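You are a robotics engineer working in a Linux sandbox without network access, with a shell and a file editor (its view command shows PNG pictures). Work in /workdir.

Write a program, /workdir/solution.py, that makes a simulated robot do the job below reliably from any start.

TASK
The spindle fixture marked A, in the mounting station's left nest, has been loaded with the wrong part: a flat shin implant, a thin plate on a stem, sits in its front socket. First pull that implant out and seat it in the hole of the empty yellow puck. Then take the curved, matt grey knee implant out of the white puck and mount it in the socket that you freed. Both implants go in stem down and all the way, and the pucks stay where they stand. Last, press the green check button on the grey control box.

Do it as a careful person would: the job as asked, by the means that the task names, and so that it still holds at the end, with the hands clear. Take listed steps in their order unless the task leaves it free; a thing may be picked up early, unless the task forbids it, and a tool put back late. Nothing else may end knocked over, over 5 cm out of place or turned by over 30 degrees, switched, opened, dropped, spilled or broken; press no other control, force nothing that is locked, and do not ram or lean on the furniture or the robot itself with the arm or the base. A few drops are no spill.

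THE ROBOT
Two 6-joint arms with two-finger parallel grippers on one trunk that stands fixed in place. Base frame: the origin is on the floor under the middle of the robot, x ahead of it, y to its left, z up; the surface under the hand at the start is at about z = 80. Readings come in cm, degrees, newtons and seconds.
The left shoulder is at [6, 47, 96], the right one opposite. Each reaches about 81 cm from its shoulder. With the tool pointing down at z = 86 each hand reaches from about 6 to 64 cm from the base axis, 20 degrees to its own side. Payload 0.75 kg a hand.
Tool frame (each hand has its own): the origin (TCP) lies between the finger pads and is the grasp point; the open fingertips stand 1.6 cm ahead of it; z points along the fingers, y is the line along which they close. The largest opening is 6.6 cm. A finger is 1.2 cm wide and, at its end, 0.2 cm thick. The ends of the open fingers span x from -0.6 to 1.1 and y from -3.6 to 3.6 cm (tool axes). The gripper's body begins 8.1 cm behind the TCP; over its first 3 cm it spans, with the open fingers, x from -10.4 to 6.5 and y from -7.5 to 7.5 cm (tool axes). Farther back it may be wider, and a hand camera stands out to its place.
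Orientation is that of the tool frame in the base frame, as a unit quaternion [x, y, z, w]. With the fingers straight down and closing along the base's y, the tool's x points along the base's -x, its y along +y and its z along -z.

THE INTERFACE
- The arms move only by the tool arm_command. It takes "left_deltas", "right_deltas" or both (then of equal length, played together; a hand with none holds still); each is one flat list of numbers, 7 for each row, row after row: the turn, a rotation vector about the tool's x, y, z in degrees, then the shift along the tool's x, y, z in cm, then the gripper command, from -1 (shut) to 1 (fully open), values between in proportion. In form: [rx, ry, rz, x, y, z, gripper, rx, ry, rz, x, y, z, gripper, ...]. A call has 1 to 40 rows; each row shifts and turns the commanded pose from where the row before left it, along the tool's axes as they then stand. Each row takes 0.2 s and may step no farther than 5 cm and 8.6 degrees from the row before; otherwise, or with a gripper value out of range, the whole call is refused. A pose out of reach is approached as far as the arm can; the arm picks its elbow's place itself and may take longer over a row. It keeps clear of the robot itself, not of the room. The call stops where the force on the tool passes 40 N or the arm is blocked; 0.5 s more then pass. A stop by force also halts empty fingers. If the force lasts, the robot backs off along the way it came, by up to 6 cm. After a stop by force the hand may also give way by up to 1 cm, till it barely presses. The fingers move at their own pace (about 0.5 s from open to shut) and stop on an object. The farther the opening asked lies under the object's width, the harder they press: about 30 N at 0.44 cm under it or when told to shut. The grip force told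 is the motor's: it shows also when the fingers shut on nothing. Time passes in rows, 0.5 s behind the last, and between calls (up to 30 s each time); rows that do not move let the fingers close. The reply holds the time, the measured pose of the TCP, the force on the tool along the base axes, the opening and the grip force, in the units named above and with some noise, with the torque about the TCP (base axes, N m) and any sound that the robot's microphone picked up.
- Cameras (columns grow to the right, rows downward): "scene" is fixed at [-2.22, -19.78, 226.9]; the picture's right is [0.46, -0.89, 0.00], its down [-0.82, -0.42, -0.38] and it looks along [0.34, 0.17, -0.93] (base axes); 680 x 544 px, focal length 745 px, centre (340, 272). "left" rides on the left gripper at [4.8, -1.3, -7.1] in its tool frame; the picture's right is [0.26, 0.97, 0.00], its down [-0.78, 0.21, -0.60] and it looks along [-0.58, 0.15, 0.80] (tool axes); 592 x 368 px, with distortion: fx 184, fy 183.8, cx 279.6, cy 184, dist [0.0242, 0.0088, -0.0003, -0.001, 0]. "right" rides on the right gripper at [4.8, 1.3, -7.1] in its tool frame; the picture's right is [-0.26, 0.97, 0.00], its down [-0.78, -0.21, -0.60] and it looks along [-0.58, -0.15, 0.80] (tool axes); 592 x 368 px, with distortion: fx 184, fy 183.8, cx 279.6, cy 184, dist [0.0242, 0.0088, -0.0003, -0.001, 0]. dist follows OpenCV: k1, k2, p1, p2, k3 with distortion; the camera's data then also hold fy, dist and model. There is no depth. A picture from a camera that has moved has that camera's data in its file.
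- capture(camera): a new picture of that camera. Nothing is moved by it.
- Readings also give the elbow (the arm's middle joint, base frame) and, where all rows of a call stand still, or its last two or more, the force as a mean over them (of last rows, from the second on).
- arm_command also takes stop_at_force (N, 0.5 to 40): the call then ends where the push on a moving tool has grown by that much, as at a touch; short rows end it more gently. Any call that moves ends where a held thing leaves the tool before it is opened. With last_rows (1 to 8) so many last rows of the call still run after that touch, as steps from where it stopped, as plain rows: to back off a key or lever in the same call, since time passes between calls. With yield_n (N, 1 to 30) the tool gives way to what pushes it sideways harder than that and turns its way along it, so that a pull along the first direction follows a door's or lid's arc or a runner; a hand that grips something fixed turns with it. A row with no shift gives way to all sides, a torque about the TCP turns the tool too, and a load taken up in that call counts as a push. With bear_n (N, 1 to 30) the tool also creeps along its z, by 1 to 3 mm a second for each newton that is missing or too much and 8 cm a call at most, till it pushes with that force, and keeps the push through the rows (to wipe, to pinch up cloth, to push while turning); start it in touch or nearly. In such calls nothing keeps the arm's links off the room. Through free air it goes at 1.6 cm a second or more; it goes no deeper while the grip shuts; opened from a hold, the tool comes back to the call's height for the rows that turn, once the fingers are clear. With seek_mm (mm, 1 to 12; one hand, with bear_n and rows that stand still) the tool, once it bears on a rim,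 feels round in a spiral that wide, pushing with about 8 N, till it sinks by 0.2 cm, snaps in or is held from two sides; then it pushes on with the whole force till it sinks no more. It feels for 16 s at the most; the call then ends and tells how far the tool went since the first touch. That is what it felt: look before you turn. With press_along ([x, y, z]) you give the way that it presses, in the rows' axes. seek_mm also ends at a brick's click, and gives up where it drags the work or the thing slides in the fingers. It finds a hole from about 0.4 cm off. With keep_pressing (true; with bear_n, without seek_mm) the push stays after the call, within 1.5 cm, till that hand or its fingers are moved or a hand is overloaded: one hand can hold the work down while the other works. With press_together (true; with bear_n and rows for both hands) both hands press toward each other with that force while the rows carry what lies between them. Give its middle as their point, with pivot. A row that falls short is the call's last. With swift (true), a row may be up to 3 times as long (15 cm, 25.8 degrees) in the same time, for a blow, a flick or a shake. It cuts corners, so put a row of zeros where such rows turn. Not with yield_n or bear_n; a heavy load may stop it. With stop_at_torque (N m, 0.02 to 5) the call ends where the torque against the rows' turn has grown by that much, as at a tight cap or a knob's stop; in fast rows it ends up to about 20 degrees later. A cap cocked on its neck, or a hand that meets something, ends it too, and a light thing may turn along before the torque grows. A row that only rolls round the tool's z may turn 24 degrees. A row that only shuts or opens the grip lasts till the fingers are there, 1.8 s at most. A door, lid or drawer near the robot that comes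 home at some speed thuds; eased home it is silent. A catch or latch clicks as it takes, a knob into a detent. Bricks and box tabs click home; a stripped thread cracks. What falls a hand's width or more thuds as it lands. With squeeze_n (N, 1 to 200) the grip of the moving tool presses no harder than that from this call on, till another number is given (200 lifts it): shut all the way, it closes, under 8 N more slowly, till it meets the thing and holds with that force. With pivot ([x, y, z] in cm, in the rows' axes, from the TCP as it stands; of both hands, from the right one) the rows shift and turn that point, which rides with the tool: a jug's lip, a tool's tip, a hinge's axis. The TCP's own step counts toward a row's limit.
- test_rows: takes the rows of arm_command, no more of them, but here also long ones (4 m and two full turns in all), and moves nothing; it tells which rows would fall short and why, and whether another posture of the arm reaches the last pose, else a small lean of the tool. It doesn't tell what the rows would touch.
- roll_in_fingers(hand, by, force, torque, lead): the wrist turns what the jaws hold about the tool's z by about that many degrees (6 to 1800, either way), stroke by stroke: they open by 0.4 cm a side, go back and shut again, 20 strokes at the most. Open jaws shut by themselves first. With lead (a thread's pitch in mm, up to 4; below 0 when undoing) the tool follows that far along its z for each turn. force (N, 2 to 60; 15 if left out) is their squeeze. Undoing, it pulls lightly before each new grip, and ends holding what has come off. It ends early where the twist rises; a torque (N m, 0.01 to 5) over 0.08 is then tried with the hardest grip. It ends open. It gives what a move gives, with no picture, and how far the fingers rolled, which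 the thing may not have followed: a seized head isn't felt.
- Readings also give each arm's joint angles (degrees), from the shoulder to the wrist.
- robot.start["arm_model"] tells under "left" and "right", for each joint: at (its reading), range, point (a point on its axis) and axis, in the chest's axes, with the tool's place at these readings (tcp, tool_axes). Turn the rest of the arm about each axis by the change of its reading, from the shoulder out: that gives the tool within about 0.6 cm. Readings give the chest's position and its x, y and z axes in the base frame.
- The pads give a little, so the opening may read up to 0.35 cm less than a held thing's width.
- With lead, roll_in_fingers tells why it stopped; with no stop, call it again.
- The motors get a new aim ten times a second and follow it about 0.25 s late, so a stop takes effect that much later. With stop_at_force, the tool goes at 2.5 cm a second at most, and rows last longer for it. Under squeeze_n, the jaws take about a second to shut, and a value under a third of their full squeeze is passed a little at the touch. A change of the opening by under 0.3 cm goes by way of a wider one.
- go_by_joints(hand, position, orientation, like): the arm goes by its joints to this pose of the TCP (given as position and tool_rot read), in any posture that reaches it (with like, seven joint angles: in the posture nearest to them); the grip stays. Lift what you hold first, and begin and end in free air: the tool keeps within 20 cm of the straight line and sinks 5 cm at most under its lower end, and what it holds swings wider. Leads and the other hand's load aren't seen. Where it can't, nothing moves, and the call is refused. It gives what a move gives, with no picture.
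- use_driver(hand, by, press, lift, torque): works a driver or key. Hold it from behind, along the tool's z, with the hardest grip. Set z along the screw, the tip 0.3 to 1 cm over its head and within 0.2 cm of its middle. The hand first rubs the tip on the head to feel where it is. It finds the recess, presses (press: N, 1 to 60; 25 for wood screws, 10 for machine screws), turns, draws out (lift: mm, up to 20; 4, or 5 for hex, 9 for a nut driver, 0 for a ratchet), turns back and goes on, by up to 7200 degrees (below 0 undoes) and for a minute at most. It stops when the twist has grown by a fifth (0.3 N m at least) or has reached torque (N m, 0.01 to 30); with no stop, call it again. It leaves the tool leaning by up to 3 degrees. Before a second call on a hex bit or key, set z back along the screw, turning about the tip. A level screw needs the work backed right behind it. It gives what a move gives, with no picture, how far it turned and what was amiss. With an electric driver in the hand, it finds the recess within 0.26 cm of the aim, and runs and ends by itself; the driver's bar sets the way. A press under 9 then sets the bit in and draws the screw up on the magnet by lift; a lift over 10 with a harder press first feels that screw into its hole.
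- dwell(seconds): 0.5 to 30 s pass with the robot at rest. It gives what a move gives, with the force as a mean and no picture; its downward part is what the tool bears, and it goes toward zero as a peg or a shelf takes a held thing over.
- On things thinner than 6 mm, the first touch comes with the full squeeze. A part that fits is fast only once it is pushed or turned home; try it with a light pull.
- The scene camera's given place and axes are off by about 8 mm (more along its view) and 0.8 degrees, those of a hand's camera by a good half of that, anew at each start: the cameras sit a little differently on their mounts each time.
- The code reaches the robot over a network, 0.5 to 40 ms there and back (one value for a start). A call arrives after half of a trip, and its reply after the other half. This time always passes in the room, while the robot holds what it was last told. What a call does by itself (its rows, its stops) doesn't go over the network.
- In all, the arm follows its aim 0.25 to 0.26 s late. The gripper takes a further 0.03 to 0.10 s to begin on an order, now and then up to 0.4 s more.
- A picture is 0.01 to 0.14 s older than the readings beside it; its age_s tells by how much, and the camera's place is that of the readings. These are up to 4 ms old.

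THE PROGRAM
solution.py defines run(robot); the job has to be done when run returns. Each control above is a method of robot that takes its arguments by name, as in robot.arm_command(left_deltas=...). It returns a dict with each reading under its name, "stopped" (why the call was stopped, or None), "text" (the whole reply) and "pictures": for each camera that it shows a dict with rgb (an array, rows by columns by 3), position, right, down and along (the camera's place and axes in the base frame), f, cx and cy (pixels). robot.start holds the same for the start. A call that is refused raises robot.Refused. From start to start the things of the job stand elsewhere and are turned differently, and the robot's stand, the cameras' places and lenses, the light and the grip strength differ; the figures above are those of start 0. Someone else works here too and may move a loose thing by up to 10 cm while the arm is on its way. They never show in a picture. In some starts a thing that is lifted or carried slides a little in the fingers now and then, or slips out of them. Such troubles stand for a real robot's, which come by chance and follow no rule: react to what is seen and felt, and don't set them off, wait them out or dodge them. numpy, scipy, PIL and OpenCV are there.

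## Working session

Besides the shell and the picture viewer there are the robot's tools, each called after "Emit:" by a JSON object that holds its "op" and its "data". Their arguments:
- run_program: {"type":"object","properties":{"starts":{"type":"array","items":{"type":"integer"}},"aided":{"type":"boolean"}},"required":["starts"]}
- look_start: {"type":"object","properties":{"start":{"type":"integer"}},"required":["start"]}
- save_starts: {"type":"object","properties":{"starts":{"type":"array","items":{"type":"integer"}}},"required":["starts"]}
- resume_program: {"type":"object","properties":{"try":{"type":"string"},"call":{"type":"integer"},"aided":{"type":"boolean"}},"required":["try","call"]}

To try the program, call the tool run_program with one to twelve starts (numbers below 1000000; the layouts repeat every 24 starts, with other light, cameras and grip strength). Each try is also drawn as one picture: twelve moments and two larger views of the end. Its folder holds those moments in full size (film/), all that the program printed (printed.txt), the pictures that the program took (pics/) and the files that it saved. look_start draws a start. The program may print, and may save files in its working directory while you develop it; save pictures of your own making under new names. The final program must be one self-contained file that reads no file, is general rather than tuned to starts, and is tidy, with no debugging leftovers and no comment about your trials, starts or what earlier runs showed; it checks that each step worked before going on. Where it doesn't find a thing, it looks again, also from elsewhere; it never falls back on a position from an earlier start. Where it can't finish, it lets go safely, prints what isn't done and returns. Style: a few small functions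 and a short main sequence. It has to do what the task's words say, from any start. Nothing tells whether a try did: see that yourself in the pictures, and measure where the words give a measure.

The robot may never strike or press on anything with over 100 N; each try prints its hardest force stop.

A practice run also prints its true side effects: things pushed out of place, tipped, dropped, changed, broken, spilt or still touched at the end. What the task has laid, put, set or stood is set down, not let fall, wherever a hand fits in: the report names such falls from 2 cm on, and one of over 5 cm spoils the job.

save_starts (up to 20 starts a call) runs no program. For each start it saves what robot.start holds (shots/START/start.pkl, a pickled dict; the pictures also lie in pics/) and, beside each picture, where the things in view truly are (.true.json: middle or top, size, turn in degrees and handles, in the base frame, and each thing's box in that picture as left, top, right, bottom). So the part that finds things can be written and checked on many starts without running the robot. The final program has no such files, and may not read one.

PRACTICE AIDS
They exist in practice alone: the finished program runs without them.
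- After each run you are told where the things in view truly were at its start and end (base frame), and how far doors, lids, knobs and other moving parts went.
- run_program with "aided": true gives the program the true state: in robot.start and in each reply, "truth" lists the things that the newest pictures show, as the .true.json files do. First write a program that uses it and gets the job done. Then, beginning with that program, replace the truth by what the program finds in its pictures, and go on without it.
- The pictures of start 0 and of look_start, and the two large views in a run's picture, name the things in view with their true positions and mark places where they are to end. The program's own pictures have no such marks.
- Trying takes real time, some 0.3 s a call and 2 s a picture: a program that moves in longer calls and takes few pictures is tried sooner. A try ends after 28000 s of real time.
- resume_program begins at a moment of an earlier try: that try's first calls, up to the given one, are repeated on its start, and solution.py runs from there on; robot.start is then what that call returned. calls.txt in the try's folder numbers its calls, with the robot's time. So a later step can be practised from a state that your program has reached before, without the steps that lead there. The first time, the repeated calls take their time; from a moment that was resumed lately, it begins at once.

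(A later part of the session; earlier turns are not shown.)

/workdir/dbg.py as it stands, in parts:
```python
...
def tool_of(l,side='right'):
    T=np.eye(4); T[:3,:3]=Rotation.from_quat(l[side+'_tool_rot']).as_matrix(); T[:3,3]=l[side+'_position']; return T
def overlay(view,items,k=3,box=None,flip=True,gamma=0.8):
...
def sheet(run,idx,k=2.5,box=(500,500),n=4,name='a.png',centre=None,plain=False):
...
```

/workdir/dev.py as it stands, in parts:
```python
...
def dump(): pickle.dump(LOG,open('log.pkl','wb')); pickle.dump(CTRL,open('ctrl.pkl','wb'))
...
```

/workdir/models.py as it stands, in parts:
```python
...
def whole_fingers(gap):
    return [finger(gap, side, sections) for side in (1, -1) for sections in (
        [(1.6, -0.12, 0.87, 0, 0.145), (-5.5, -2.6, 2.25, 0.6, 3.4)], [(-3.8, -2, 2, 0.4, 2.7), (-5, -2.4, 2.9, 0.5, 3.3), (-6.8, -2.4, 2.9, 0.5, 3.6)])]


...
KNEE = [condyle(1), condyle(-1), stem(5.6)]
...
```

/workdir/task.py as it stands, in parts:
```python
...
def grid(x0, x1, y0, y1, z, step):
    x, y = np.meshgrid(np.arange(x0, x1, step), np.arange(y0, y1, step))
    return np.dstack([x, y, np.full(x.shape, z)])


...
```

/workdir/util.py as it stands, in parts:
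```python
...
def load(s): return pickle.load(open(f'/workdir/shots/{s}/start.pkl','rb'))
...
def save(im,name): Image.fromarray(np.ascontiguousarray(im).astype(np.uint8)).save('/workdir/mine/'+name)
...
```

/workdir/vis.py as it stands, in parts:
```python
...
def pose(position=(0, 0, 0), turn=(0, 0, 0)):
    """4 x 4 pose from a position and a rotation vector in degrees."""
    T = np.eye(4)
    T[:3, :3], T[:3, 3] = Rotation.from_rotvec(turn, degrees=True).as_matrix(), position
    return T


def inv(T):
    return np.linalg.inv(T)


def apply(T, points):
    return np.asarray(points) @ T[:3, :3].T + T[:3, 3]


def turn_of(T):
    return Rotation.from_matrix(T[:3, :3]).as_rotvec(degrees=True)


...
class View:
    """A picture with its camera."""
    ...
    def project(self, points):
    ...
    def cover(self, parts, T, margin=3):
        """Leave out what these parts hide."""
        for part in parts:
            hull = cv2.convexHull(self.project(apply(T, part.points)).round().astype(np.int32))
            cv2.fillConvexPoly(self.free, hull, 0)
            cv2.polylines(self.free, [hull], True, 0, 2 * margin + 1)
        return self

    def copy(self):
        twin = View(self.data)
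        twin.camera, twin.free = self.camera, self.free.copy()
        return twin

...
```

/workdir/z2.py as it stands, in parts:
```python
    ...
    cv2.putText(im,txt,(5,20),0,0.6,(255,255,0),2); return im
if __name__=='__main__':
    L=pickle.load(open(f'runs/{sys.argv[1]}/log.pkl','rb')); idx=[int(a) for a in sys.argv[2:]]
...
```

View /workdir/mine/a.png

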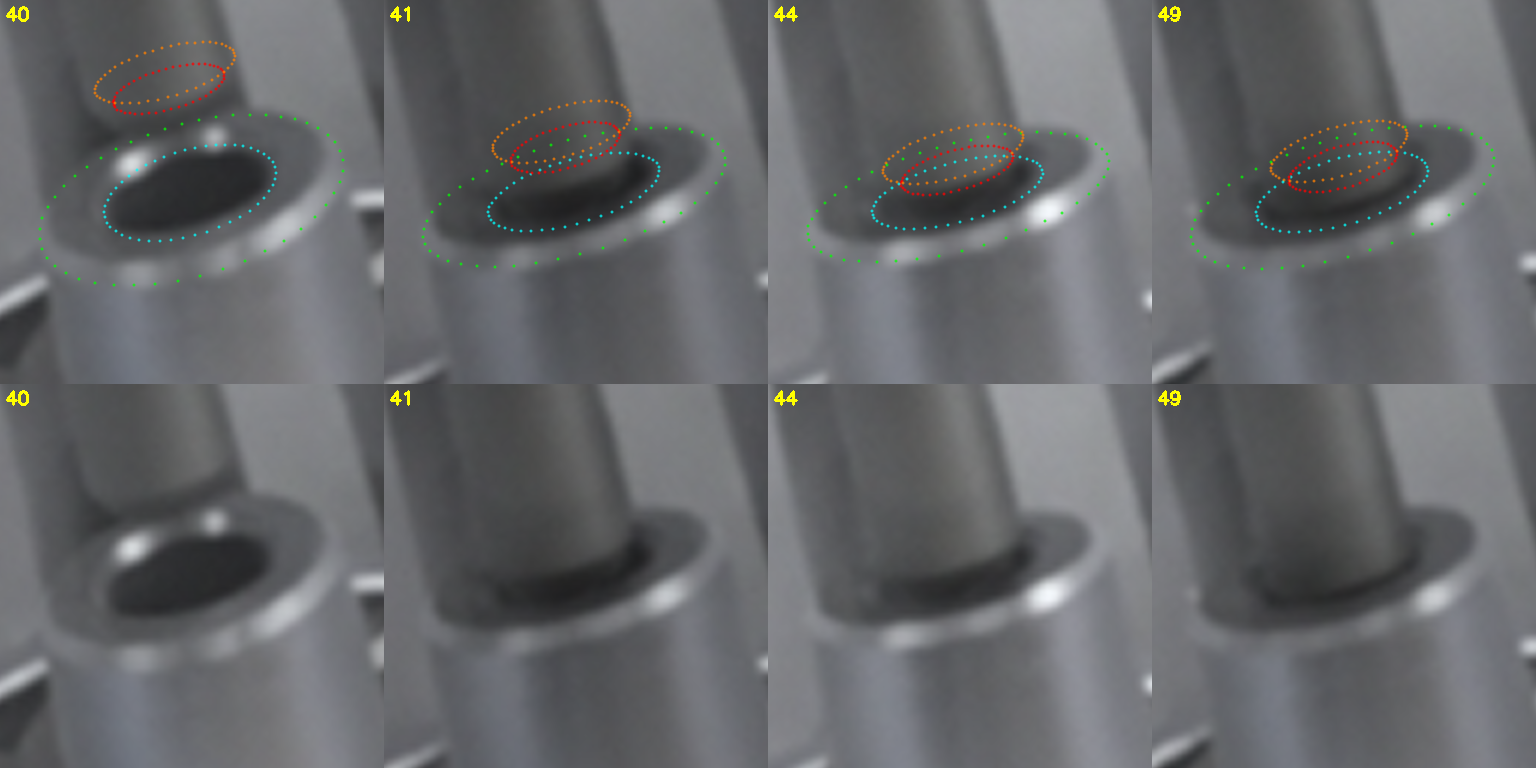

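```bash
cd /workdir && cat > an8.py <<'E'
from dbg import *
import sys,glob
for d in sorted(sum([glob.glob(f'runs/{a}_start*') for a in sys.argv[1:]],[]),key=lambda p:(int(p.split('start')[1]),p)):
    try: L=pickle.load(open(d+'/log.pkl','rb'))
    except Exception: continue
    prev={}; out=[]; span={}
    for i,l in enumerate(L):
        if 'hand' not in l or not l['truth'] or l['cam']!='right': continue
        if not(0.3<l['gap']<0.8 or 5.3<l['gap']<6.3): continue
        shin=l['gap']<1; th={t['name']:t for t in l['truth']}; t=th.get('flat shin implant' if shin else 'matt knee implant')
        if t is None: continue
        # correct the hand by a tracked holder if there is one
        off=None
        for f in l['fits']:
            if len(f[0])>5 and 'fixture A socket 1' in th: off=np.array(th['fixture A socket 1']['top'])+[0,0,2.6]-f[1][:3,3]
            elif shin and len(f[0])==3 and f[1][2,3]<86 and abs(f[0][0][0][:,0].max()-4.6)<0.1 and 'yellow puck socket' in th: off=np.array(th['yellow puck socket']['top'])+[0,0,2.6]-f[1][:3,3]
        if off is None: continue
        p=apply(inv(l['hand']),np.array(t['centre'])-off); k='S' if shin else 'K'
        span.setdefault(k,[l['last']['t'],0,p])[1]=l['last']['t']
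        if k in prev and np.linalg.norm(p-prev[k][0])>0.33: out.append(f"{k}{i} t{prev[k][2]:.0f}-{l['last']['t']:.0f} d{(p-prev[k][0]).round(1)} tilt {prev[k][1]}>{t['tilt']}")
        prev[k]=(p,t['tilt'],l['last']['t'])
    print(d[5:],{k:(round(v[0]),round(v[1]),v[2].round(1).tolist()) for k,v in span.items()},*out,sep=' | ')
E
python an8.py 016 017 018 019 020 021 | sed 's/  */ /g' | cut -c1-420
```

```text
017_start3 | {'S': (23, 53, [-0.0, 2.3, 2.5]), 'K': (81, 126, [30.8, 7.1, -13.9])} | K46 t81-126 d[-28.3 -7.1 17.2] tilt 1>2
016_start5 | {'S': (24, 83, [0.0, 2.3, 2.6])} | S12 t24-38 d[ 0.1 -0. 0.5] tilt 3>4 | S16 t44-59 d[-0. -0.4 0.4] tilt 5>9 | S18 t60-62 d[ 0. 0.2 -0.2] tilt 7>4 | S20 t65-83 d[ 0.1 -0.1 0.6] tilt 2>2
017_start5 | {'S': (23, 54, [-0.0, 2.3, 2.6]), 'K': (81, 116, [30.7, 7.9, -13.5])} | S12 t23-37 d[ 0.2 -0. -0.3] tilt 3>3 | K32 t81-94 d[-28.4 -7.9 16.8] tilt 0>2
017_start6 | {'S': (23, 52, [0.1, 2.3, 2.6]), 'K': (82, 117, [30.7, 7.6, -13.8])} | K41 t82-117 d[-28.2 -7.6 17.1] tilt 0>2
017_start7 | {'S': (23, 89, [-0.0, 2.4, 2.5])} | S12 t23-38 d[ 0.2 -0. 0.3] tilt 2>5
018_start7 | {'S': (24, 131, [-0.0, 2.4, 2.5])} | S16 t47-48 d[-0. -0.1 0.3] tilt 5>6
019_start7 | {'S': (24, 53, [1.7, 2.5, 1.6]), 'K': (80, 198, [31.9, 8.2, -9.0])} | K32 t80-101 d[-30.9 -8.1 11.7] tilt 0>2 | K42 t120-125 d[ 0.2 0.2 -0.3] tilt 2>3
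017_start8 | {'S': (23, 49, [0.0, 2.4, 2.7]), 'K': (79, 79, [30.8, 7.5, -13.8])}
018_start8 | {'S': (25, 54, [0.0, 2.5, 2.6]), 'K': (80, 80, [31.8, 7.7, -9.2])}
019_start8 | {'S': (24, 54, [1.7, 2.5, 1.6]), 'K': (80, 80, [32.1, 7.4, -9.2])}
020_start8 | {'S': (24, 56, [1.7, 2.5, 1.6]), 'K': (86, 105, [29.4, 7.9, -14.5])} | S14 t39-44 d[-0.3 0.2 0.2] tilt 32>5 | K33 t86-105 d[-28.5 -7.8 16.7] tilt 0>1
017_start9 | {'S': (23, 64, [0.0, 2.4, 2.5]), 'K': (91, 128, [30.8, 7.0, -13.7])} | K36 t91-104 d[-28.3 -7. 17. ] tilt 0>1
017_start10 | {'S': (24, 94, [-0.0, 2.4, 2.7])} | S12 t24-38 d[-0.1 0. 0.8] tilt 2>3
018_start10 | {'S': (23, 59, [-0.0, 2.4, 2.6]), 'K': (85, 85, [32.0, 7.7, -9.0])}
019_start10 | {'S': (30, 58, [1.6, 2.4, 1.6]), 'K': (84, 84, [32.0, 7.5, -9.2])} | S15 t30-42 d[0.1 0.1 0.4] tilt 0>32
017_start11 | {'S': (23, 47, [-0.0, 2.4, 2.5]), 'K': (76, 124, [30.8, 7.1, -13.8])} | K28 t76-89 d[-28.3 -7. 17.2] tilt 0>1
021_start12 | {'S': (29, 57, [1.8, 2.4, 1.6]), 'K': (84, 254, [29.2, 8.2, -14.4])} | K31 t84-103 d[-28.4 -8.1 16.7] tilt 0>0 | K46 t103-136 d[ 0.3 -0.1 -0.1] tilt 0>3
021_start13 | {'S': (24, 129, [1.7, 2.5, 1.7]), 'K': (176, 234, [1.0, 0.0, 2.4])} | S47 t110-112 d[-0.1 0.1 -0.4] tilt 5>32 | K80 t180-209 d[ 0.2 0. -0.3] tilt 6>12 | K82 t209-217 d[ 0.2 0.1 -0.3] tilt 12>22
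021_start14 | {'S': (25, 118, [1.6, 2.3, 1.7]), 'K': (146, 187, [29.2, 8.0, -14.8])} | K61 t146-165 d[-27.4 -7.9 16.1] tilt 0>24
021_start15 | {'S': (25, 70, [1.8, 2.5, 1.7]), 'K': (98, 237, [29.4, 7.6, -14.6])} | S12 t25-39 d[-0. -0.3 0.4] tilt 1>32 | K38 t98-117 d[-27.1 -7.6 17.2] tilt 0>6
021_start16 | {'S': (26, 56, [1.7, 2.4, 1.7]), 'K': (84, 119, [29.5, 7.4, -14.4])} | K32 t84-103 d[-28.6 -7.4 16.8] tilt 0>0
021_start17 | {'S': (24, 174, [1.8, 2.3, 1.7]), 'K': (200, 323, [29.3, 7.6, -14.7])} | K87 t200-218 d[-28.5 -7.5 16.9] tilt 0>5
021_start18 | {'S': (25, 62, [1.8, 2.5, 1.5]), 'K': (89, 260, [29.2, 7.8, -14.5])} | S14 t40-44 d[-0.2 0.1 0.3] tilt 32>4 | S15 t44-47 d[ 0.2 -0.2 -0.2] tilt 4>4 | K35 t89-109 d[-28.3 -7.8 16.9] tilt 0>1
021_start19 | {'S': (25, 53, [1.8, 2.3, 1.6]), 'K': (83, 260, [29.3, 8.2, -14.4])} | K32 t83-100 d[-28.4 -8.2 16.8] tilt 0>3
```

```bash
cd /workdir && cat > an9.py <<'E'
from dbg import *
import sys,glob
for run in sys.argv[1:]:
    L=pickle.load(open(f'runs/{run}/log.pkl','rb')); out=[]
    for i,l in enumerate(L):
        if 'hand' not in l or not l['truth'] or l['cam']!='right' or not 5.3<l['gap']<6.3: continue
        t={t['name']:t for t in l['truth']}.get('matt knee implant')
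        if t is None: continue
        tool=tool_of(l['last']); p=apply(inv(l['hand']),t['centre']); pitch=-np.degrees(np.arcsin(l['hand'][2,2]))
        out.append(f"{i}:t{l['last']['t']:.0f} g{l['gap']:.2f} f{l['last']['right_grip_force']:.0f} p{pitch:.0f} T{t['tilt']} y{t['yaw']+90:.0f}")
    print(run,*out[:22],sep=' | ')
E
python an9.py 021_start12 021_start13 021_start14 021_start15 021_start17 019_start7 020_start8 017_start5 017_start9 017_start6
```

```text
021_start12 | 26:t84 g5.63 f25 p20 T0 y0 | 27:t86 g5.63 f25 p20 T0 y0 | 28:t88 g5.63 f25 p20 T0 y0 | 29:t90 g5.63 f25 p20 T0 y0 | 30:t97 g5.63 f25 p6 T14 y-2 | 31:t103 g5.63 f24 p19 T0 y0 | 32:t106 g5.63 f25 p20 T0 y-1 | 33:t108 g5.63 f25 p19 T1 y0 | 34:t109 g5.63 f25 p19 T1 y0 | 35:t112 g5.63 f25 p20 T1 y-1 | 36:t114 g5.63 f25 p21 T2 y0 | 37:t115 g5.63 f25 p20 T0 y0 | 38:t117 g5.63 f25 p20 T1 y-1 | 39:t120 g5.63 f25 p20 T1 y-1 | 40:t122 g5.63 f25 p20 T1 y0 | 41:t124 g5.63 f25 p21 T3 y-1 | 42:t126 g5.63 f25 p20 T2 y0 | 43:t128 g5.63 f25 p21 T3 y-1 | 44:t131 g5.63 f26 p20 T2 y-1 | 45:t133 g5.63 f25 p21 T3 y-1 | 46:t136 g5.63 f25 p21 T3 y0 | 47:t140 g5.63 f26 p7 T11 y-1
021_start13 | 61:t157 g5.64 f25 p20 T0 y-1 | 62:t160 g5.64 f25 p20 T1 y-1 | 63:t162 g5.64 f25 p20 T1 y-1 | 64:t164 g5.64 f25 p20 T0 y0 | 65:t171 g5.64 f25 p9 T10 y-2 | 66:t176 g5.64 f25 p22 T4 y-2 | 67:t180 g5.64 f25 p24 T6 y-3 | 68:t182 g5.60 f25 p24 T12 y-3 | 69:t184 g5.60 f24 p22 T10 y-4 | 70:t186 g5.60 f25 p22 T11 y-3 | 71:t188 g5.60 f25 p21 T9 y-3 | 72:t190 g5.60 f24 p22 T10 y-3 | 73:t192 g5.60 f25 p22 T10 y-3 | 74:t194 g5.60 f25 p21 T10 y-3 | 75:t196 g5.60 f24 p22 T12 y-3 | 76:t198 g5.60 f25 p21 T11 y-4 | 77:t200 g5.60 f24 p23 T12 y-3 | 78:t203 g5.60 f24 p22 T11 y-2 | 79:t205 g5.60 f25 p23 T12 y-3 | 80:t209 g5.60 f25 p22 T12 y-3 | 81:t212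 g5.60 f25 p11 T7 y-3 | 82:t217 g5.60 f25 p25 T22 y0
021_start14 | 56:t146 g5.64 f22 p20 T0 y0 | 57:t149 g5.64 f22 p20 T1 y0 | 58:t151 g5.64 f22 p20 T0 y1 | 59:t152 g5.64 f22 p20 T0 y0 | 60:t160 g5.64 f22 p7 T13 y2 | 61:t165 g5.63 f22 p19 T24 y-1 | 62:t168 g5.63 f22 p20 T25 y-2 | 63:t170 g5.63 f22 p20 T25 y-1 | 64:t171 g5.63 f22 p19 T24 y-1 | 65:t173 g5.63 f22 p20 T25 y-2 | 66:t176 g5.63 f22 p19 T25 y-1 | 67:t178 g5.63 f22 p19 T25 y-1 | 68:t180 g5.63 f22 p19 T25 y-1 | 69:t181 g5.63 f22 p20 T25 y-1 | 70:t183 g5.63 f21 p20 T26 y-1 | 71:t185 g5.63 f22 p19 T25 y-1 | 72:t187 g5.63 f22 p19 T28 y-1
021_start15 | 33:t98 g5.62 f26 p20 T0 y-1 | 34:t100 g5.62 f25 p21 T1 y-1 | 35:t102 g5.85 f25 p20 T1 y-1 | 36:t104 g5.85 f25 p21 T1 y-1 | 37:t112 g5.85 f26 p8 T12 y2 | 38:t117 g5.85 f25 p13 T6 y-2 | 39:t120 g5.85 f26 p13 T6 y-1 | 40:t122 g5.85 f25 p13 T6 y-1 | 41:t124 g5.85 f25 p13 T6 y-1 | 42:t126 g5.85 f25 p13 T6 y-1 | 43:t129 g5.85 f25 p12 T7 y-1 | 44:t131 g5.85 f25 p13 T6 y-1 | 45:t133 g5.85 f25 p14 T6 y-1 | 46:t135 g5.85 f25 p13 T7 y-1 | 47:t137 g5.85 f25 p13 T7 y-1 | 48:t139 g5.85 f25 p13 T6 y-1 | 49:t142 g5.85 f24 p12 T7 y-1 | 50:t144 g5.85 f25 p13 T6 y-1 | 51:t148 g5.85 f25 p13 T6 y-1 | 52:t151 g5.85 f25 p1 T18 y-1 | 53:t157 g5.85 f25 p19 T1 y-1 | 54:t160 g5.85 f25 p18 T1 y0
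021_start17 | 82:t200 g5.64 f20 p20 T0 y0 | 83:t202 g5.64 f20 p21 T1 y0 | 84:t204 g5.64 f20 p21 T1 y0 | 85:t206 g5.64 f20 p20 T0 y0 | 86:t213 g5.64 f19 p8 T12 y1 | 87:t218 g5.64 f20 p25 T5 y-1 | 88:t222 g5.64 f20 p25 T5 y-1 | 89:t224 g5.64 f20 p25 T5 y-2 | 90:t225 g5.64 f20 p25 T5 y-1 | 91:t227 g5.64 f20 p25 T5 y-1 | 92:t229 g5.64 f20 p25 T5 y-1 | 93:t231 g5.64 f20 p24 T4 y-1 | 94:t233 g5.64 f20 p26 T6 y-1 | 95:t235 g5.64 f20 p25 T5 y-1 | 96:t238 g5.64 f20 p25 T5 y-1 | 97:t239 g5.64 f20 p26 T6 y-1 | 98:t242 g5.64 f20 p24 T5 y-1 | 99:t244 g5.64 f21 p25 T5 y-1 | 100:t246 g5.64 f20 p25 T6 y-1 | 101:t248 g5.64 f19 p24 T5 y-1 | 102:t251 g5.64 f20 p25 T5 y-1 | 103:t254 g5.64 f20 p25 T6 y-2
019_start7 | 26:t80 g5.73 f32 p30 T0 y1 | 27:t82 g5.73 f32 p31 T1 y1 | 28:t84 g5.73 f31 p30 T1 y1 | 29:t85 g5.73 f32 p30 T1 y1 | 30:t93 g5.73 f32 p12 T18 y2 | 31:t96 g5.73 f32 p17 T14 y0 | 32:t101 g5.73 f32 p28 T2 y3 | 33:t105 g5.73 f32 p29 T1 y1 | 34:t107 g5.73 f32 p29 T0 y1 | 35:t109 g5.73 f32 p29 T0 y1 | 36:t111 g5.73 f32 p29 T0 y1 | 37:t113 g5.73 f32 p29 T1 y1 | 38:t116 g5.73 f32 p28 T2 y1 | 39:t118 g5.73 f32 p29 T0 y1 | 40:t120 g5.73 f32 p28 T2 y1 | 41:t122 g5.73 f32 p28 T2 y1 | 42:t125 g5.64 f30 p29 T3 y4 | 43:t126 g5.64 f31 p28 T2 y4 | 44:t129 g5.64 f31 p28 T2 y3 | 45:t131 g5.64 f30 p29 T3 y3 | 46:t133 g5.64 f30 p28 T2 y3 | 47:t135 g5.64 f30 p28 T2 y3
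020_start8 | 28:t86 g5.65 f25 p20 T0 y0 | 29:t88 g5.65 f25 p21 T1 y1 | 30:t90 g5.65 f25 p20 T0 y1 | 31:t92 g5.65 f26 p20 T0 y0 | 32:t100 g5.65 f25 p4 T16 y3 | 33:t105 g5.65 f25 p20 T1 y0 | 34:t108 g5.65 f25 p19 T1 y0 | 35:t111 g5.65 f25 p19 T1 y0 | 36:t113 g5.65 f25 p20 T0 y0 | 37:t115 g5.65 f25 p19 T1 y0 | 38:t117 g5.65 f25 p19 T1 y0 | 39:t119 g5.65 f25 p19 T1 y0 | 40:t121 g5.65 f25 p19 T1 y0 | 41:t123 g5.65 f25 p20 T0 y0 | 42:t125 g5.65 f26 p19 T1 y0 | 43:t127 g5.65 f25 p19 T0 y-1 | 44:t129 g5.65 f25 p23 T4 y0 | 45:t132 g5.65 f25 p24 T4 y0 | 46:t134 g5.65 f24 p24 T7 y0 | 47:t136 g5.65 f25 p25 T7 y0 | 48:t139 g5.65 f25 p25 T7 y0 | 49:t141 g5.65 f25 p24 T6 y0
017_start5 | 28:t81 g5.97 f33 p20 T0 y0 | 29:t83 g5.97 f33 p20 T0 y0 | 30:t85 g5.97 f33 p20 T0 y0 | 31:t87 g5.97 f33 p20 T0 y0 | 32:t94 g5.97 f33 p18 T2 y2 | 33:t97 g5.97 f33 p20 T1 y1 | 34:t99 g5.97 f32 p20 T1 y1 | 35:t101 g5.97 f33 p18 T2 y0 | 36:t103 g5.97 f33 p18 T2 y0 | 37:t105 g5.97 f32 p18 T2 y0 | 38:t107 g5.97 f33 p18 T2 y0 | 39:t109 g5.97 f34 p19 T2 y0 | 40:t111 g5.97 f33 p19 T1 y0 | 41:t113 g5.97 f34 p19 T1 y0 | 42:t116 g5.97 f32 p19 T2 y0
017_start9 | 32:t91 g5.98 f29 p20 T0 y0 | 33:t93 g5.98 f29 p21 T1 y-1 | 34:t95 g5.98 f29 p20 T0 y-1 | 35:t97 g5.98 f29 p20 T0 y-1 | 36:t104 g5.98 f29 p21 T1 y2 | 37:t107 g5.98 f29 p20 T0 y2 | 38:t109 g5.98 f29 p19 T1 y2 | 39:t111 g5.98 f29 p19 T2 y2 | 40:t113 g5.98 f30 p18 T2 y2 | 41:t116 g5.98 f29 p19 T1 y2 | 42:t118 g5.98 f29 p18 T2 y2 | 43:t120 g5.98 f29 p19 T2 y2 | 44:t122 g5.98 f29 p19 T1 y2 | 45:t124 g5.98 f29 p19 T1 y1 | 46:t126 g5.98 f29 p19 T1 y2 | 47:t128 g5.98 f29 p19 T1 y2
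017_start6 | 28:t82 g5.98 f33 p20 T0 y0 | 29:t85 g5.98 f33 p20 T1 y0 | 30:t87 g5.98 f34 p20 T1 y0 | 31:t89 g5.98 f33 p20 T1 y0 | 32:t96 g5.98 f33 p16 T4 y2 | 33:t99 g5.98 f34 p18 T2 y1 | 34:t101 g5.98 f33 p18 T2 y1 | 35:t103 g5.98 f33 p18 T2 y1 | 36:t105 g5.98 f33 p18 T2 y0 | 37:t107 g5.98 f33 p17 T3 y1 | 38:t109 g5.98 f33 p17 T3 y0 | 39:t112 g5.98 f33 p18 T2 y1 | 40:t114 g5.98 f34 p19 T1 y1 | 41:t117 g5.98 f33 p18 T2 y1
```

```bash
cd /workdir && python -c "
from dbg import *
L=pickle.load(open('runs/021_start14/log.pkl','rb'))
for i in (56,64):
  for t in L[i]['truth']: print(i,t)
print({k:v for k,v in L[64]['pic'].items() if k!='rgb'})
sheet('021_start14',[60,61,64,66],k=1.3,box=None,n=2,name='a.png',plain=True)
" | cut -c1-330
```

```text
56 {'name': 'flat shin implant', 'centre': [41.6, -39.9, 84.6], 'size': [7.0, 4.3, 5.2], 'yaw': -127.0, 'tilt': 0, 'foot_top_z': [82.0, 87.2]}
56 {'name': 'yellow puck socket', 'top': [41.8, -40.0, 82.0], 'size': [1.4, 1.4], 'yaw': -118.0}
56 {'name': 'matt knee implant', 'centre': [49.0, -16.0, 85.9], 'size': [6.0, 5.7, 7.8], 'yaw': -90.0, 'tilt': 0, 'foot_top_z': [82.0, 89.8]}
56 {'name': 'fixture A socket 1', 'top': [74.5, -24.0, 103.0], 'size': [1.4, 1.4], 'yaw': -90.0}
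56 {'name': 'check button', 'centre': [66.7, 30.0, 86.8], 'handles': [[66.7, 30.0, 87.4]], 'moves': 'slides', 'axis': [0.0, 0.0, -1.0], 'now': -0.0, 'shut_open': [0.0, 0.5]}
56 {'name': 'carrier puck', 'centre': [49.0, -16.0, 82.3], 'size': [9.2, 9.2, 4.6], 'yaw': -90.0, 'tilt': 0, 'foot_top_z': [80.0, 84.6]}
56 {'name': 'catch tray', 'centre': [65.5, -25.0, 80.7], 'size': [12.5, 10.0, 1.4], 'yaw': -90.0, 'tilt': 0, 'foot_top_z': [80.0, 81.4]}
56 {'name': 'middle table drawer', 'centre': [52.0, -29.3, 66.5], 'handles': [[32.2, -29.2, 71.5]], 'moves': 'slides', 'axis': [-1.0, 0.0, 0.0], 'now': 0.0, 'shut_open': [0.0, 38.0]}
56 {'name': 'carrier puck', 'centre': [41.8, -40.0, 82.3], 'size': [9.2, 9.2, 4.6], 'yaw': -118.0, 'tilt': 0, 'foot_top_z': [80.0, 84.6]}
56 {'name': 'left turning nest', 'centre': [80.0, -24.0, 95.9], 'moves': 'turns', 'axis': [0.0, 0.0, 1.0], 'pivot': [80.0, -24.0, 98.0], 'now': -0.0, 'shut_open': [0.0, 360.0]}
56 {'name': 'socket tray', 'centre': [71.5, 9.0, 81.7], 'size': [26.0, 17.5, 3.4], 'yaw': -90.0, 'tilt': 0, 'foot_top_z': [80.0, 83.4]}
56 {'name': 'left table drawer', 'centre': [52.0, 17.2, 66.5], 'handles': [[32.2, 17.2, 71.5]], 'moves': 'slides', 'axis': [-1.0, 0.0, 0.0], 'now': 0.0, 'shut_open': [0.0, 38.0]}
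64 {'name': 'flat shin implant', 'centre': [41.6, -39.9, 84.6], 'size': [7.0, 4.3, 5.2], 'yaw': -127.0, 'tilt': 0, 'foot_top_z': [82.0, 87.2]}
64 {'name': 'yellow puck socket', 'top': [41.8, -40.0, 82.0], 'size': [1.4, 1.4], 'yaw': -118.0}
64 {'name': 'matt knee implant', 'centre': [73.3, -24.0, 109.9], 'size': [6.0, 5.7, 7.8], 'yaw': -91.0, 'tilt': 24, 'foot_top_z': [105.1, 114.7]}
64 {'name': 'fixture A socket 1', 'top': [74.5, -24.0, 103.0], 'size': [1.4, 1.4], 'yaw': -90.0}
64 {'name': 'check button', 'centre': [66.7, 30.0, 86.8], 'handles': [[66.7, 30.0, 87.4]], 'moves': 'slides', 'axis': [0.0, 0.0, -1.0], 'now': -0.0, 'shut_open': [0.0, 0.5]}
64 {'name': 'spindle fixture', 'centre': [80.0, -24.0, 119.0], 'size': [13.6, 13.6, 42.0], 'yaw': -90.0, 'tilt': 0, 'foot_top_z': [98.0, 140.0]}
64 {'name': 'left turning nest', 'centre': [80.0, -24.0, 95.9], 'moves': 'turns', 'axis': [0.0, 0.0, 1.0], 'pivot': [80.0, -24.0, 98.0], 'now': -0.0, 'shut_open': [0.0, 360.0]}
64 {'name': 'catch tray', 'centre': [65.5, -25.0, 80.7], 'size': [12.5, 10.0, 1.4], 'yaw': -90.0, 'tilt': 0, 'foot_top_z': [80.0, 81.4]}
64 {'name': 'right turning nest', 'centre': [80.0, -56.0, 95.9], 'moves': 'turns', 'axis': [0.0, 0.0, 1.0], 'pivot': [80.0, -56.0, 98.0], 'now': 0.0, 'shut_open': [0.0, 360.0]}
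64 {'name': 'spindle fixture', 'centre': [91.5, 6.0, 101.0], 'size': [13.6, 13.6, 42.0], 'yaw': -70.0, 'tilt': 0, 'foot_top_z': [80.0, 122.0]}
64 {'name': 'carrier puck', 'centre': [49.0, -16.0, 82.3], 'size': [9.2, 9.2, 4.6], 'yaw': -90.0, 'tilt': 0, 'foot_top_z': [80.0, 84.6]}
64 {'name': 'hold-down plate', 'centre': [80.2, -24.0, 152.3], 'moves': 'slides', 'axis': [0.0, 0.0, -1.0], 'now': -0.0, 'shut_open': [0.0, 8.0]}
{'position': array([ 64.73, -22.37, 109.55]), 'right': array([0.11, 0.97, 0.22]), 'down': array([-0.32, -0.17,  0.93]), 'along': array([ 0.94, -0.17,  0.29]), 'f': 184.0, 'cx': 279.6, 'cy': 184.0, 'fy': 183.8, 'dist': array([ 0.02,  0.01, -0.  , -0.  ,  0.  ]), 'model': 'radial', 'age_s': 0.028}
```

View /workdir/mine/a.png

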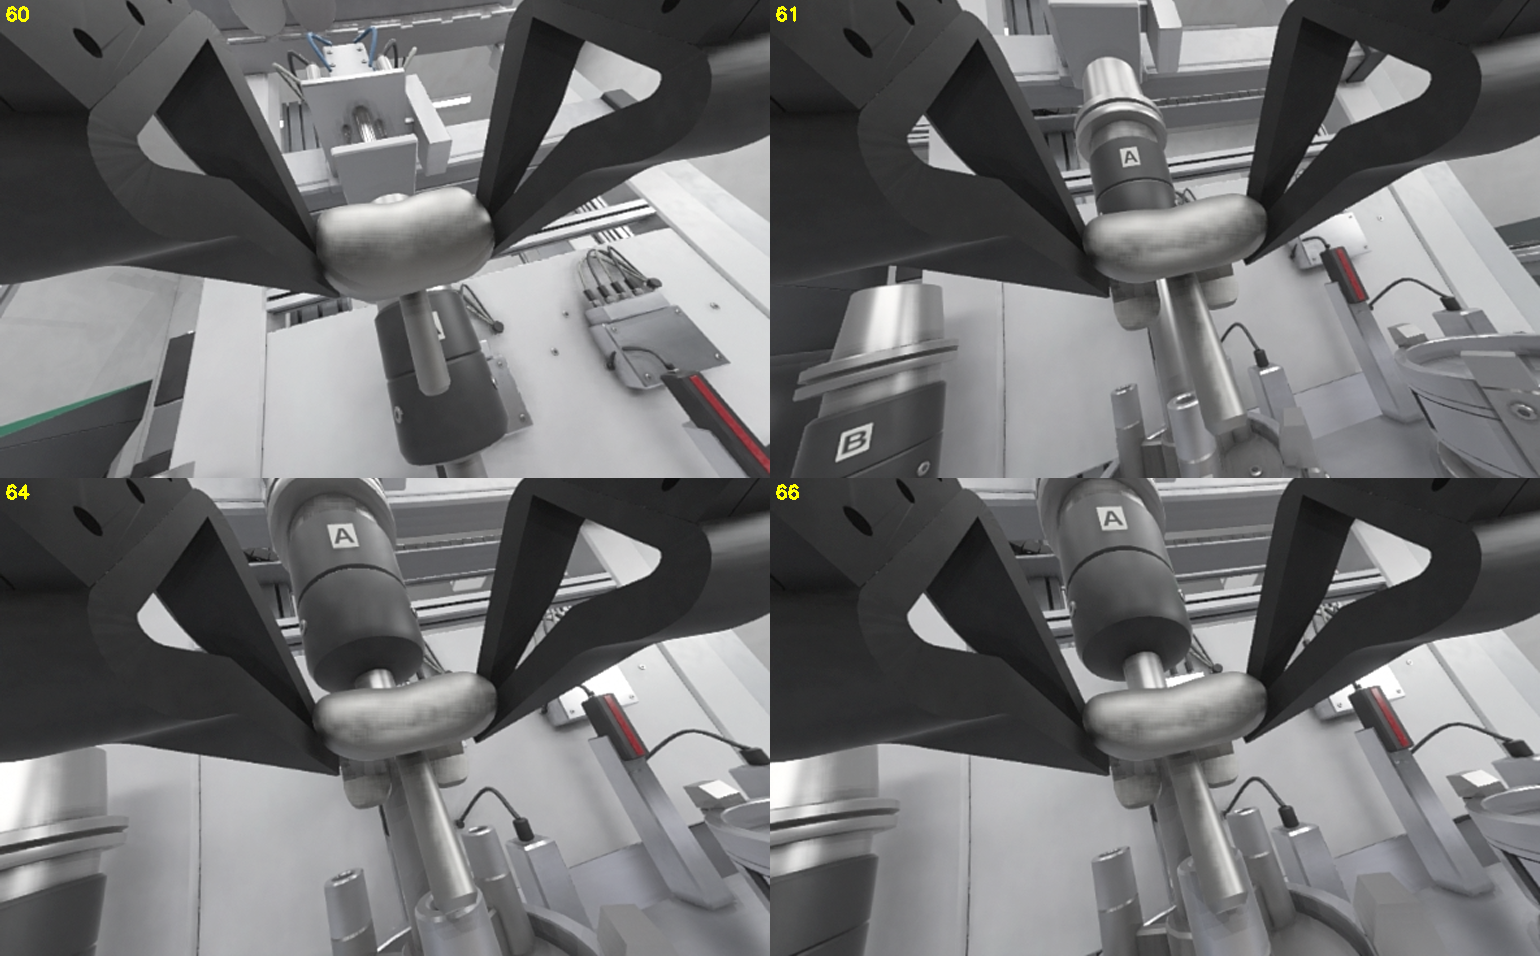

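```bash
cd /workdir && cat > seq.py <<'E'
from dbg import *
from scipy.optimize import least_squares
import sys,glob
def held_pics(run,shin):
    L=pickle.load(open(f'runs/{run}/log.pkl','rb')); out=[]
    for i,l in enumerate(L):
        if 'hand' not in l or not l['truth'] or l['cam']!='right' or not l['fits']: continue
        if not(0.3<l['gap']<0.8 if shin else 5.3<l['gap']<6.3): continue
        th={t['name']:t for t in l['truth']}; t=th.get('flat shin implant' if shin else 'matt knee implant')
        off=None
        for f in l['fits']:
            if len(f[0])>8: ref=[x for l2 in L if l2['truth'] for x in l2['truth'] if x['name']=='fixture A socket 1'][0]; off=np.array(ref['top'])+[0,0,2.6]-f[1][:3,3]
            elif len(f[0])==3 and abs(f[0][0][0][:,0].max()-4.6)<0.1 and 'yellow puck socket' in th: off=np.array(th['yellow puck socket']['top'])+[0,0,2.6]-f[1][:3,3]
        v=View(l['pic']); v.camera=inv(l['hand'])@l['camera']; v.cover(whole_fingers(l['gap']),np.eye(4))
        out.append(dict(i=i,view=v,t=t,hand=l['hand'],off=off,gap=l['gap'],est=inv(l['hand'])@l['fits'][-1][1],time=l['last']['t']))
    return out
def change(a,b,mask):
    A,B=(cv2.GaussianBlur(x['view'].rgb.mean(2),None,1) for x in (a,b))
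    ga,gb=(np.dstack(np.gradient(x))[mask].ravel() for x in (A,B))
    return ga@gb/np.linalg.norm(ga)/np.linalg.norm(gb)
def true_held(ps,shin):
    T0=ps[len(ps)//2]['est']; mid=[-0.15,0,2.6] if shin else [0,0,3.9]
    def res(x):
        H=T0@pose(x[:3],x[3:]); r=list(x[3:]/[1,10,10])
        for p in ps:
            if p['t'] is None: continue
            W=p['hand']@H
            if p['off'] is not None: r+=list((apply(W,mid)+p['off']-p['t']['centre'])/0.05)
            r.append((np.degrees(np.arccos(W[2,2]))-p['t']['tilt'])/0.45)
            r.append((np.degrees(np.arctan2(-W[0,1],W[1,1]))-90-p['t']['yaw'])/0.5)
        return np.array(r)
    best=min((least_squares(res,np.array([0,0,0,0,ry,0.]),loss='soft_l1') for ry in (-6,-2,2,6,20)),key=lambda s:s.cost)
    return T0@pose(best.x[:3],best.x[3:]),np.sqrt(np.mean(best.fun**2))
if __name__=='__main__':
    for run in sys.argv[1:]:
        ps=held_pics(run,False); out=[]
        for a,b in zip(ps,ps[1:]):
            m=np.zeros(a['view'].free.shape,np.uint8)
            for part in KNEE[:2]: cv2.fillConvexPoly(m,cv2.convexHull(a['view'].project(apply(a['est'],part.points)).astype(np.int32)),1)
            m=cv2.erode(m,np.ones((9,9)))>0
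            out.append(f"{b['i']}:{change(a,b,m)*100:.0f}")
        print(run,*out)
E
python seq.py 021_start1{2,3,4,5,6,7,8,9} 019_start7 020_start8 | cut -c1-520
```

```text
021_start12 27:98 28:99 29:98 30:89 31:80 32:96 33:98 34:97 35:96 36:92 37:94 38:97 39:99 40:97 41:94 42:95 43:97 44:97 45:95 46:95 47:77 48:57 49:90 50:81 51:76 52:86 53:92 54:78 55:83 56:97 57:81 58:77 59:94 60:67 61:79 62:55 63:55 64:91 65:87 66:77 67:84 68:91 69:94 70:98 71:97 72:76 73:75 74:94 75:69 76:78 77:55 78:56 79:92 80:85 81:87 82:77 83:92 84:89 85:82 86:99 87:92 88:97 89:82 90:78 91:96 92:67 93:80
021_start13 62:98 63:89 64:93 65:88 66:53 67:88 68:58 69:78 70:56 71:92 72:72 73:66 74:82 75:87 76:87 77:91 78:94 79:67 80:70 81:51 82:47 83:74 84:44 85:52 86:56 87:79 88:74 89:86
021_start14 57:98 58:98 59:97 60:73 61:16 62:86 63:74 64:89 65:64 66:95 67:52 68:62 69:99 70:98 71:98 72:68
021_start15 34:96 35:-4 36:62 37:34 38:83 39:97 40:98 41:99 42:97 43:92 44:93 45:98 46:92 47:99 48:97 49:96 50:90 51:94 52:77 53:69 54:98 55:96 56:97 57:98 58:94 59:93 60:98 61:92 62:89 63:91 64:97 65:96 66:97 67:90 68:91 69:96 70:78 71:74 72:90 73:85 74:98 75:92 76:91 77:95 78:90 79:91 80:98 81:96 82:95 83:97 84:96 85:98 86:98 87:88 88:94
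021_start16 28:95 29:99 30:99 31:81 32:75 33:97 34:98 35:97 36:96 37:97 38:97 39:96
021_start17 83:98 84:99 85:95 86:88 87:53 88:64 89:60 90:68 91:47 92:89 93:83 94:89 95:69 96:97 97:65 98:58 99:49 100:54 101:63 102:62 103:37 104:64 105:84 106:91 107:93 108:97 109:97 110:91 111:97 112:98 113:93 114:95 115:96 116:97 117:95 118:95 119:97 120:86 121:85 122:72 123:71 124:92 125:92 126:97 127:97 128:98 129:97
021_start18 31:97 32:97 33:97 34:89 35:77 36:92 37:97 38:95 39:95 40:88 41:88 42:89 43:93 44:91 45:94 46:97 47:99 48:97 49:90 50:96 51:87 52:78 53:80 54:91 55:98 56:98 57:92 58:91 59:88 60:89 61:94 62:95 63:86 64:97 65:96 66:92 67:88 68:85 69:98 70:99 71:85 72:88 73:94 74:98 75:98 76:89 77:97 78:95 79:97 80:98 81:95 82:94 83:90 84:92 85:92 86:95 87:96 88:84 89:75 90:80 91:91 92:95 93:96 94:96 95:96 96:99 97:96
021_start19 28:97 29:99 30:97 31:91 32:60 33:92 34:85 35:80 36:80 37:100 38:94 39:93 40:75 41:69 42:96 43:97 44:97 45:79 46:82 47:93 48:58 49:83 50:58 51:57 52:91 53:84 54:70 55:81 56:99 57:99 58:93 59:72 60:69 61:90 62:80 63:73 64:91 65:64 66:79 67:58 68:58 69:91 70:68 71:71 72:87 73:97 74:98 75:72 76:69 77:98 78:83 79:84 80:92 81:57 82:76 83:58 84:60 85:91 86:80 87:82 88:78 89:97 90:98 91:61 92:58 93:94 94:82 95:83 96:99 97:91 98:52 99:84
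019_start7 27:98 28:99 29:99 30:74 31:89 32:73 33:95 34:96 35:99 36:100 37:96 38:99 39:96 40:94 41:99 42:90 43:94 44:95 45:97 46:95 47:98 48:99 49:98 50:97 51:98 52:98 53:98 54:97 55:96 56:98 57:97 58:96 59:99 60:96 61:99 62:98 63:96 64:96 65:99 66:99 67:98 68:97 69:97 70:98 71:96 72:98 73:99 74:98 75:96
020_start8 29:98 30:99 31:99 32:83 33:76 34:94 35:97 36:97 37:97 38:99 39:98 40:98 41:98 42:95 43:96 44:80 45:97 46:93 47:98 48:99 49:96 50:99 51:94 52:97 53:86 54:94 55:95 56:99 57:96 58:99 59:96 60:93 61:82 62:98 63:95 64:94 65:99 66:99 67:98 68:93 69:98 70:83 71:93 72:97 73:97 74:97 75:96 76:99 77:99 78:98 79:98 80:82 81:95 82:91 83:98 84:99 85:95 86:98 87:95 88:98 89:84 90:92 91:97 92:96 93:97 94:96 95:91 96:98 97:90 98:98 99:91 100:86 101:91 102:90 103:96 104:94 105:92 106:96 107:96 108:98 109:97 110:97 111:88
```

```bash
cd /workdir && cat > kseq.py <<'E'
from seq import *
SEQS=[('021_start12',30,46),('021_start12',47,92),('021_start13',68,80),('021_start13',82,89),('021_start14',61,70),('021_start15',37,86),('021_start17',86,126),('021_start18',34,47),('021_start18',52,94),('021_start19',31,98),('019_start7',30,41),('019_start7',42,74),('020_start8',32,43),('020_start8',47,110)]
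if __name__=='__main__':
    out=[]
    for run,a,b in SEQS:
        ps=[p for p in held_pics(run,False) if a<=p['i']<=b]
        H,rms=true_held(ps,False)
        pitch=30 if '019' in run else 20
        nom=inv(pose([0,0,4.97])@pose(turn=[0,90+pitch,0])@pose([0.2,0,-2.0]))
        D=inv(nom)@H
        print(run,a,b,len(ps),'rms',round(rms,2),'centre shift',apply(D,[0,0,4.97])-[0,0,4.97],'turn',turn_of(D).round(1),'gap',ps[-1]['gap'])
        ps=ps[:4]+ps[4::max(1,len(ps)//6)]
        out.append(dict(run=run,H=H,nom=nom,gap=ps[0]['gap'],pics=[p['view'].data for p in ps],camera=ps[0]['view'].camera,idx=[p['i'] for p in ps]))
    pickle.dump(out,open('mine/kseq.pkl','wb'))
E
python kseq.py
```

```text
021_start12 30 46 17 rms 1.15 centre shift [-0.08 -0.08 -0.05] turn [ 1.   0.4 -0.9] gap 5.63
021_start12 47 92 46 rms 0.78 centre shift [-0.08 -0.08 -0.07] turn [ 0.4  1.6 -0.6] gap 5.63
021_start13 68 80 13 rms 0.95 centre shift [-0.14  0.06 -0.33] turn [-1.3  8.9 -0.7] gap 5.6
021_start13 82 89 8 rms 2.24 centre shift [-0.36  0.09 -0.54] turn [-0.9 16.8 -0.8] gap 5.6
021_start14 61 70 10 rms 0.74 centre shift [-0.89  0.1  -0.71] turn [-1.3 25.5  0.6] gap 5.63
021_start15 37 86 50 rms 0.71 centre shift [-0.31 -0.02 -1.41] turn [ 0.4  1.  -0.2] gap 5.85
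021_start17 86 126 41 rms 1.07 centre shift [-0.15  0.06 -0.03] turn [0.4 0.4 1.1] gap 5.63
021_start18 34 47 14 rms 0.63 centre shift [ 0.01 -0.   -0.07] turn [0.  0.8 0.2] gap 5.64
021_start18 52 94 43 rms 0.72 centre shift [ 0.   -0.02 -0.07] turn [0.1 1.2 0. ] gap 5.64
021_start19 31 98 68 rms 0.65 centre shift [ 0.01  0.01 -0.1 ] turn [-0.7 -0.  -0.5] gap 5.65
019_start7 30 41 12 rms 4.66 centre shift [-0.07 -0.02 -0.29] turn [0.7 0.3 0.4] gap 5.73
019_start7 42 74 33 rms 0.59 centre shift [-0.33  0.1  -0.34] turn [2.1 3.9 2.8] gap 5.64
020_start8 32 43 12 rms 0.6 centre shift [-0.08 -0.01 -0.08] turn [0.2 0.1 0.4] gap 5.65
020_start8 47 110 64 rms 1.64 centre shift [-0.14  0.03 -0.2 ] turn [-0.7  4.9  0.5] gap 5.62
```

```bash
cd /workdir && cat > kview.py <<'E'
from dbg import *
import sys
S=pickle.load(open('mine/kseq.pkl','rb'))
def meanview(s):
    d=dict(s['pics'][0]); d['rgb']=np.mean([p['rgb'] for p in s['pics']],0).astype(np.uint8)
    v=View(d); v.camera=s['camera']; return v.cover(whole_fingers(s['gap']),np.eye(4))
def show(ids,parts,k=3.4,box=(560,700),poses=None,n=3):
    ims=[]
    for j,i in enumerate(ids):
        s=S[i]; v=meanview(s); H=s['H'] if poses is None else poses[j]
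        im=overlay(v,[(parts,H)] if parts else [],k,None,flip=False,gamma=1)
        c=v.project(apply(s['H'],[-1,0,3.8]))*k
        im=cv2.getRectSubPix(im,box,(float(round(c[0])),float(round(c[1]))))[::-1,::-1].copy(); cv2.putText(im,f'{i}',(5,20),0,0.6,(255,255,0),2); ims.append(im)
    save(grid(ims,n),'a.png')
if __name__=='__main__': show([int(a) for a in sys.argv[1:]],KNEE)
E
python kview.py 9 8 12 2 4 5
```

```text
(no output)
```

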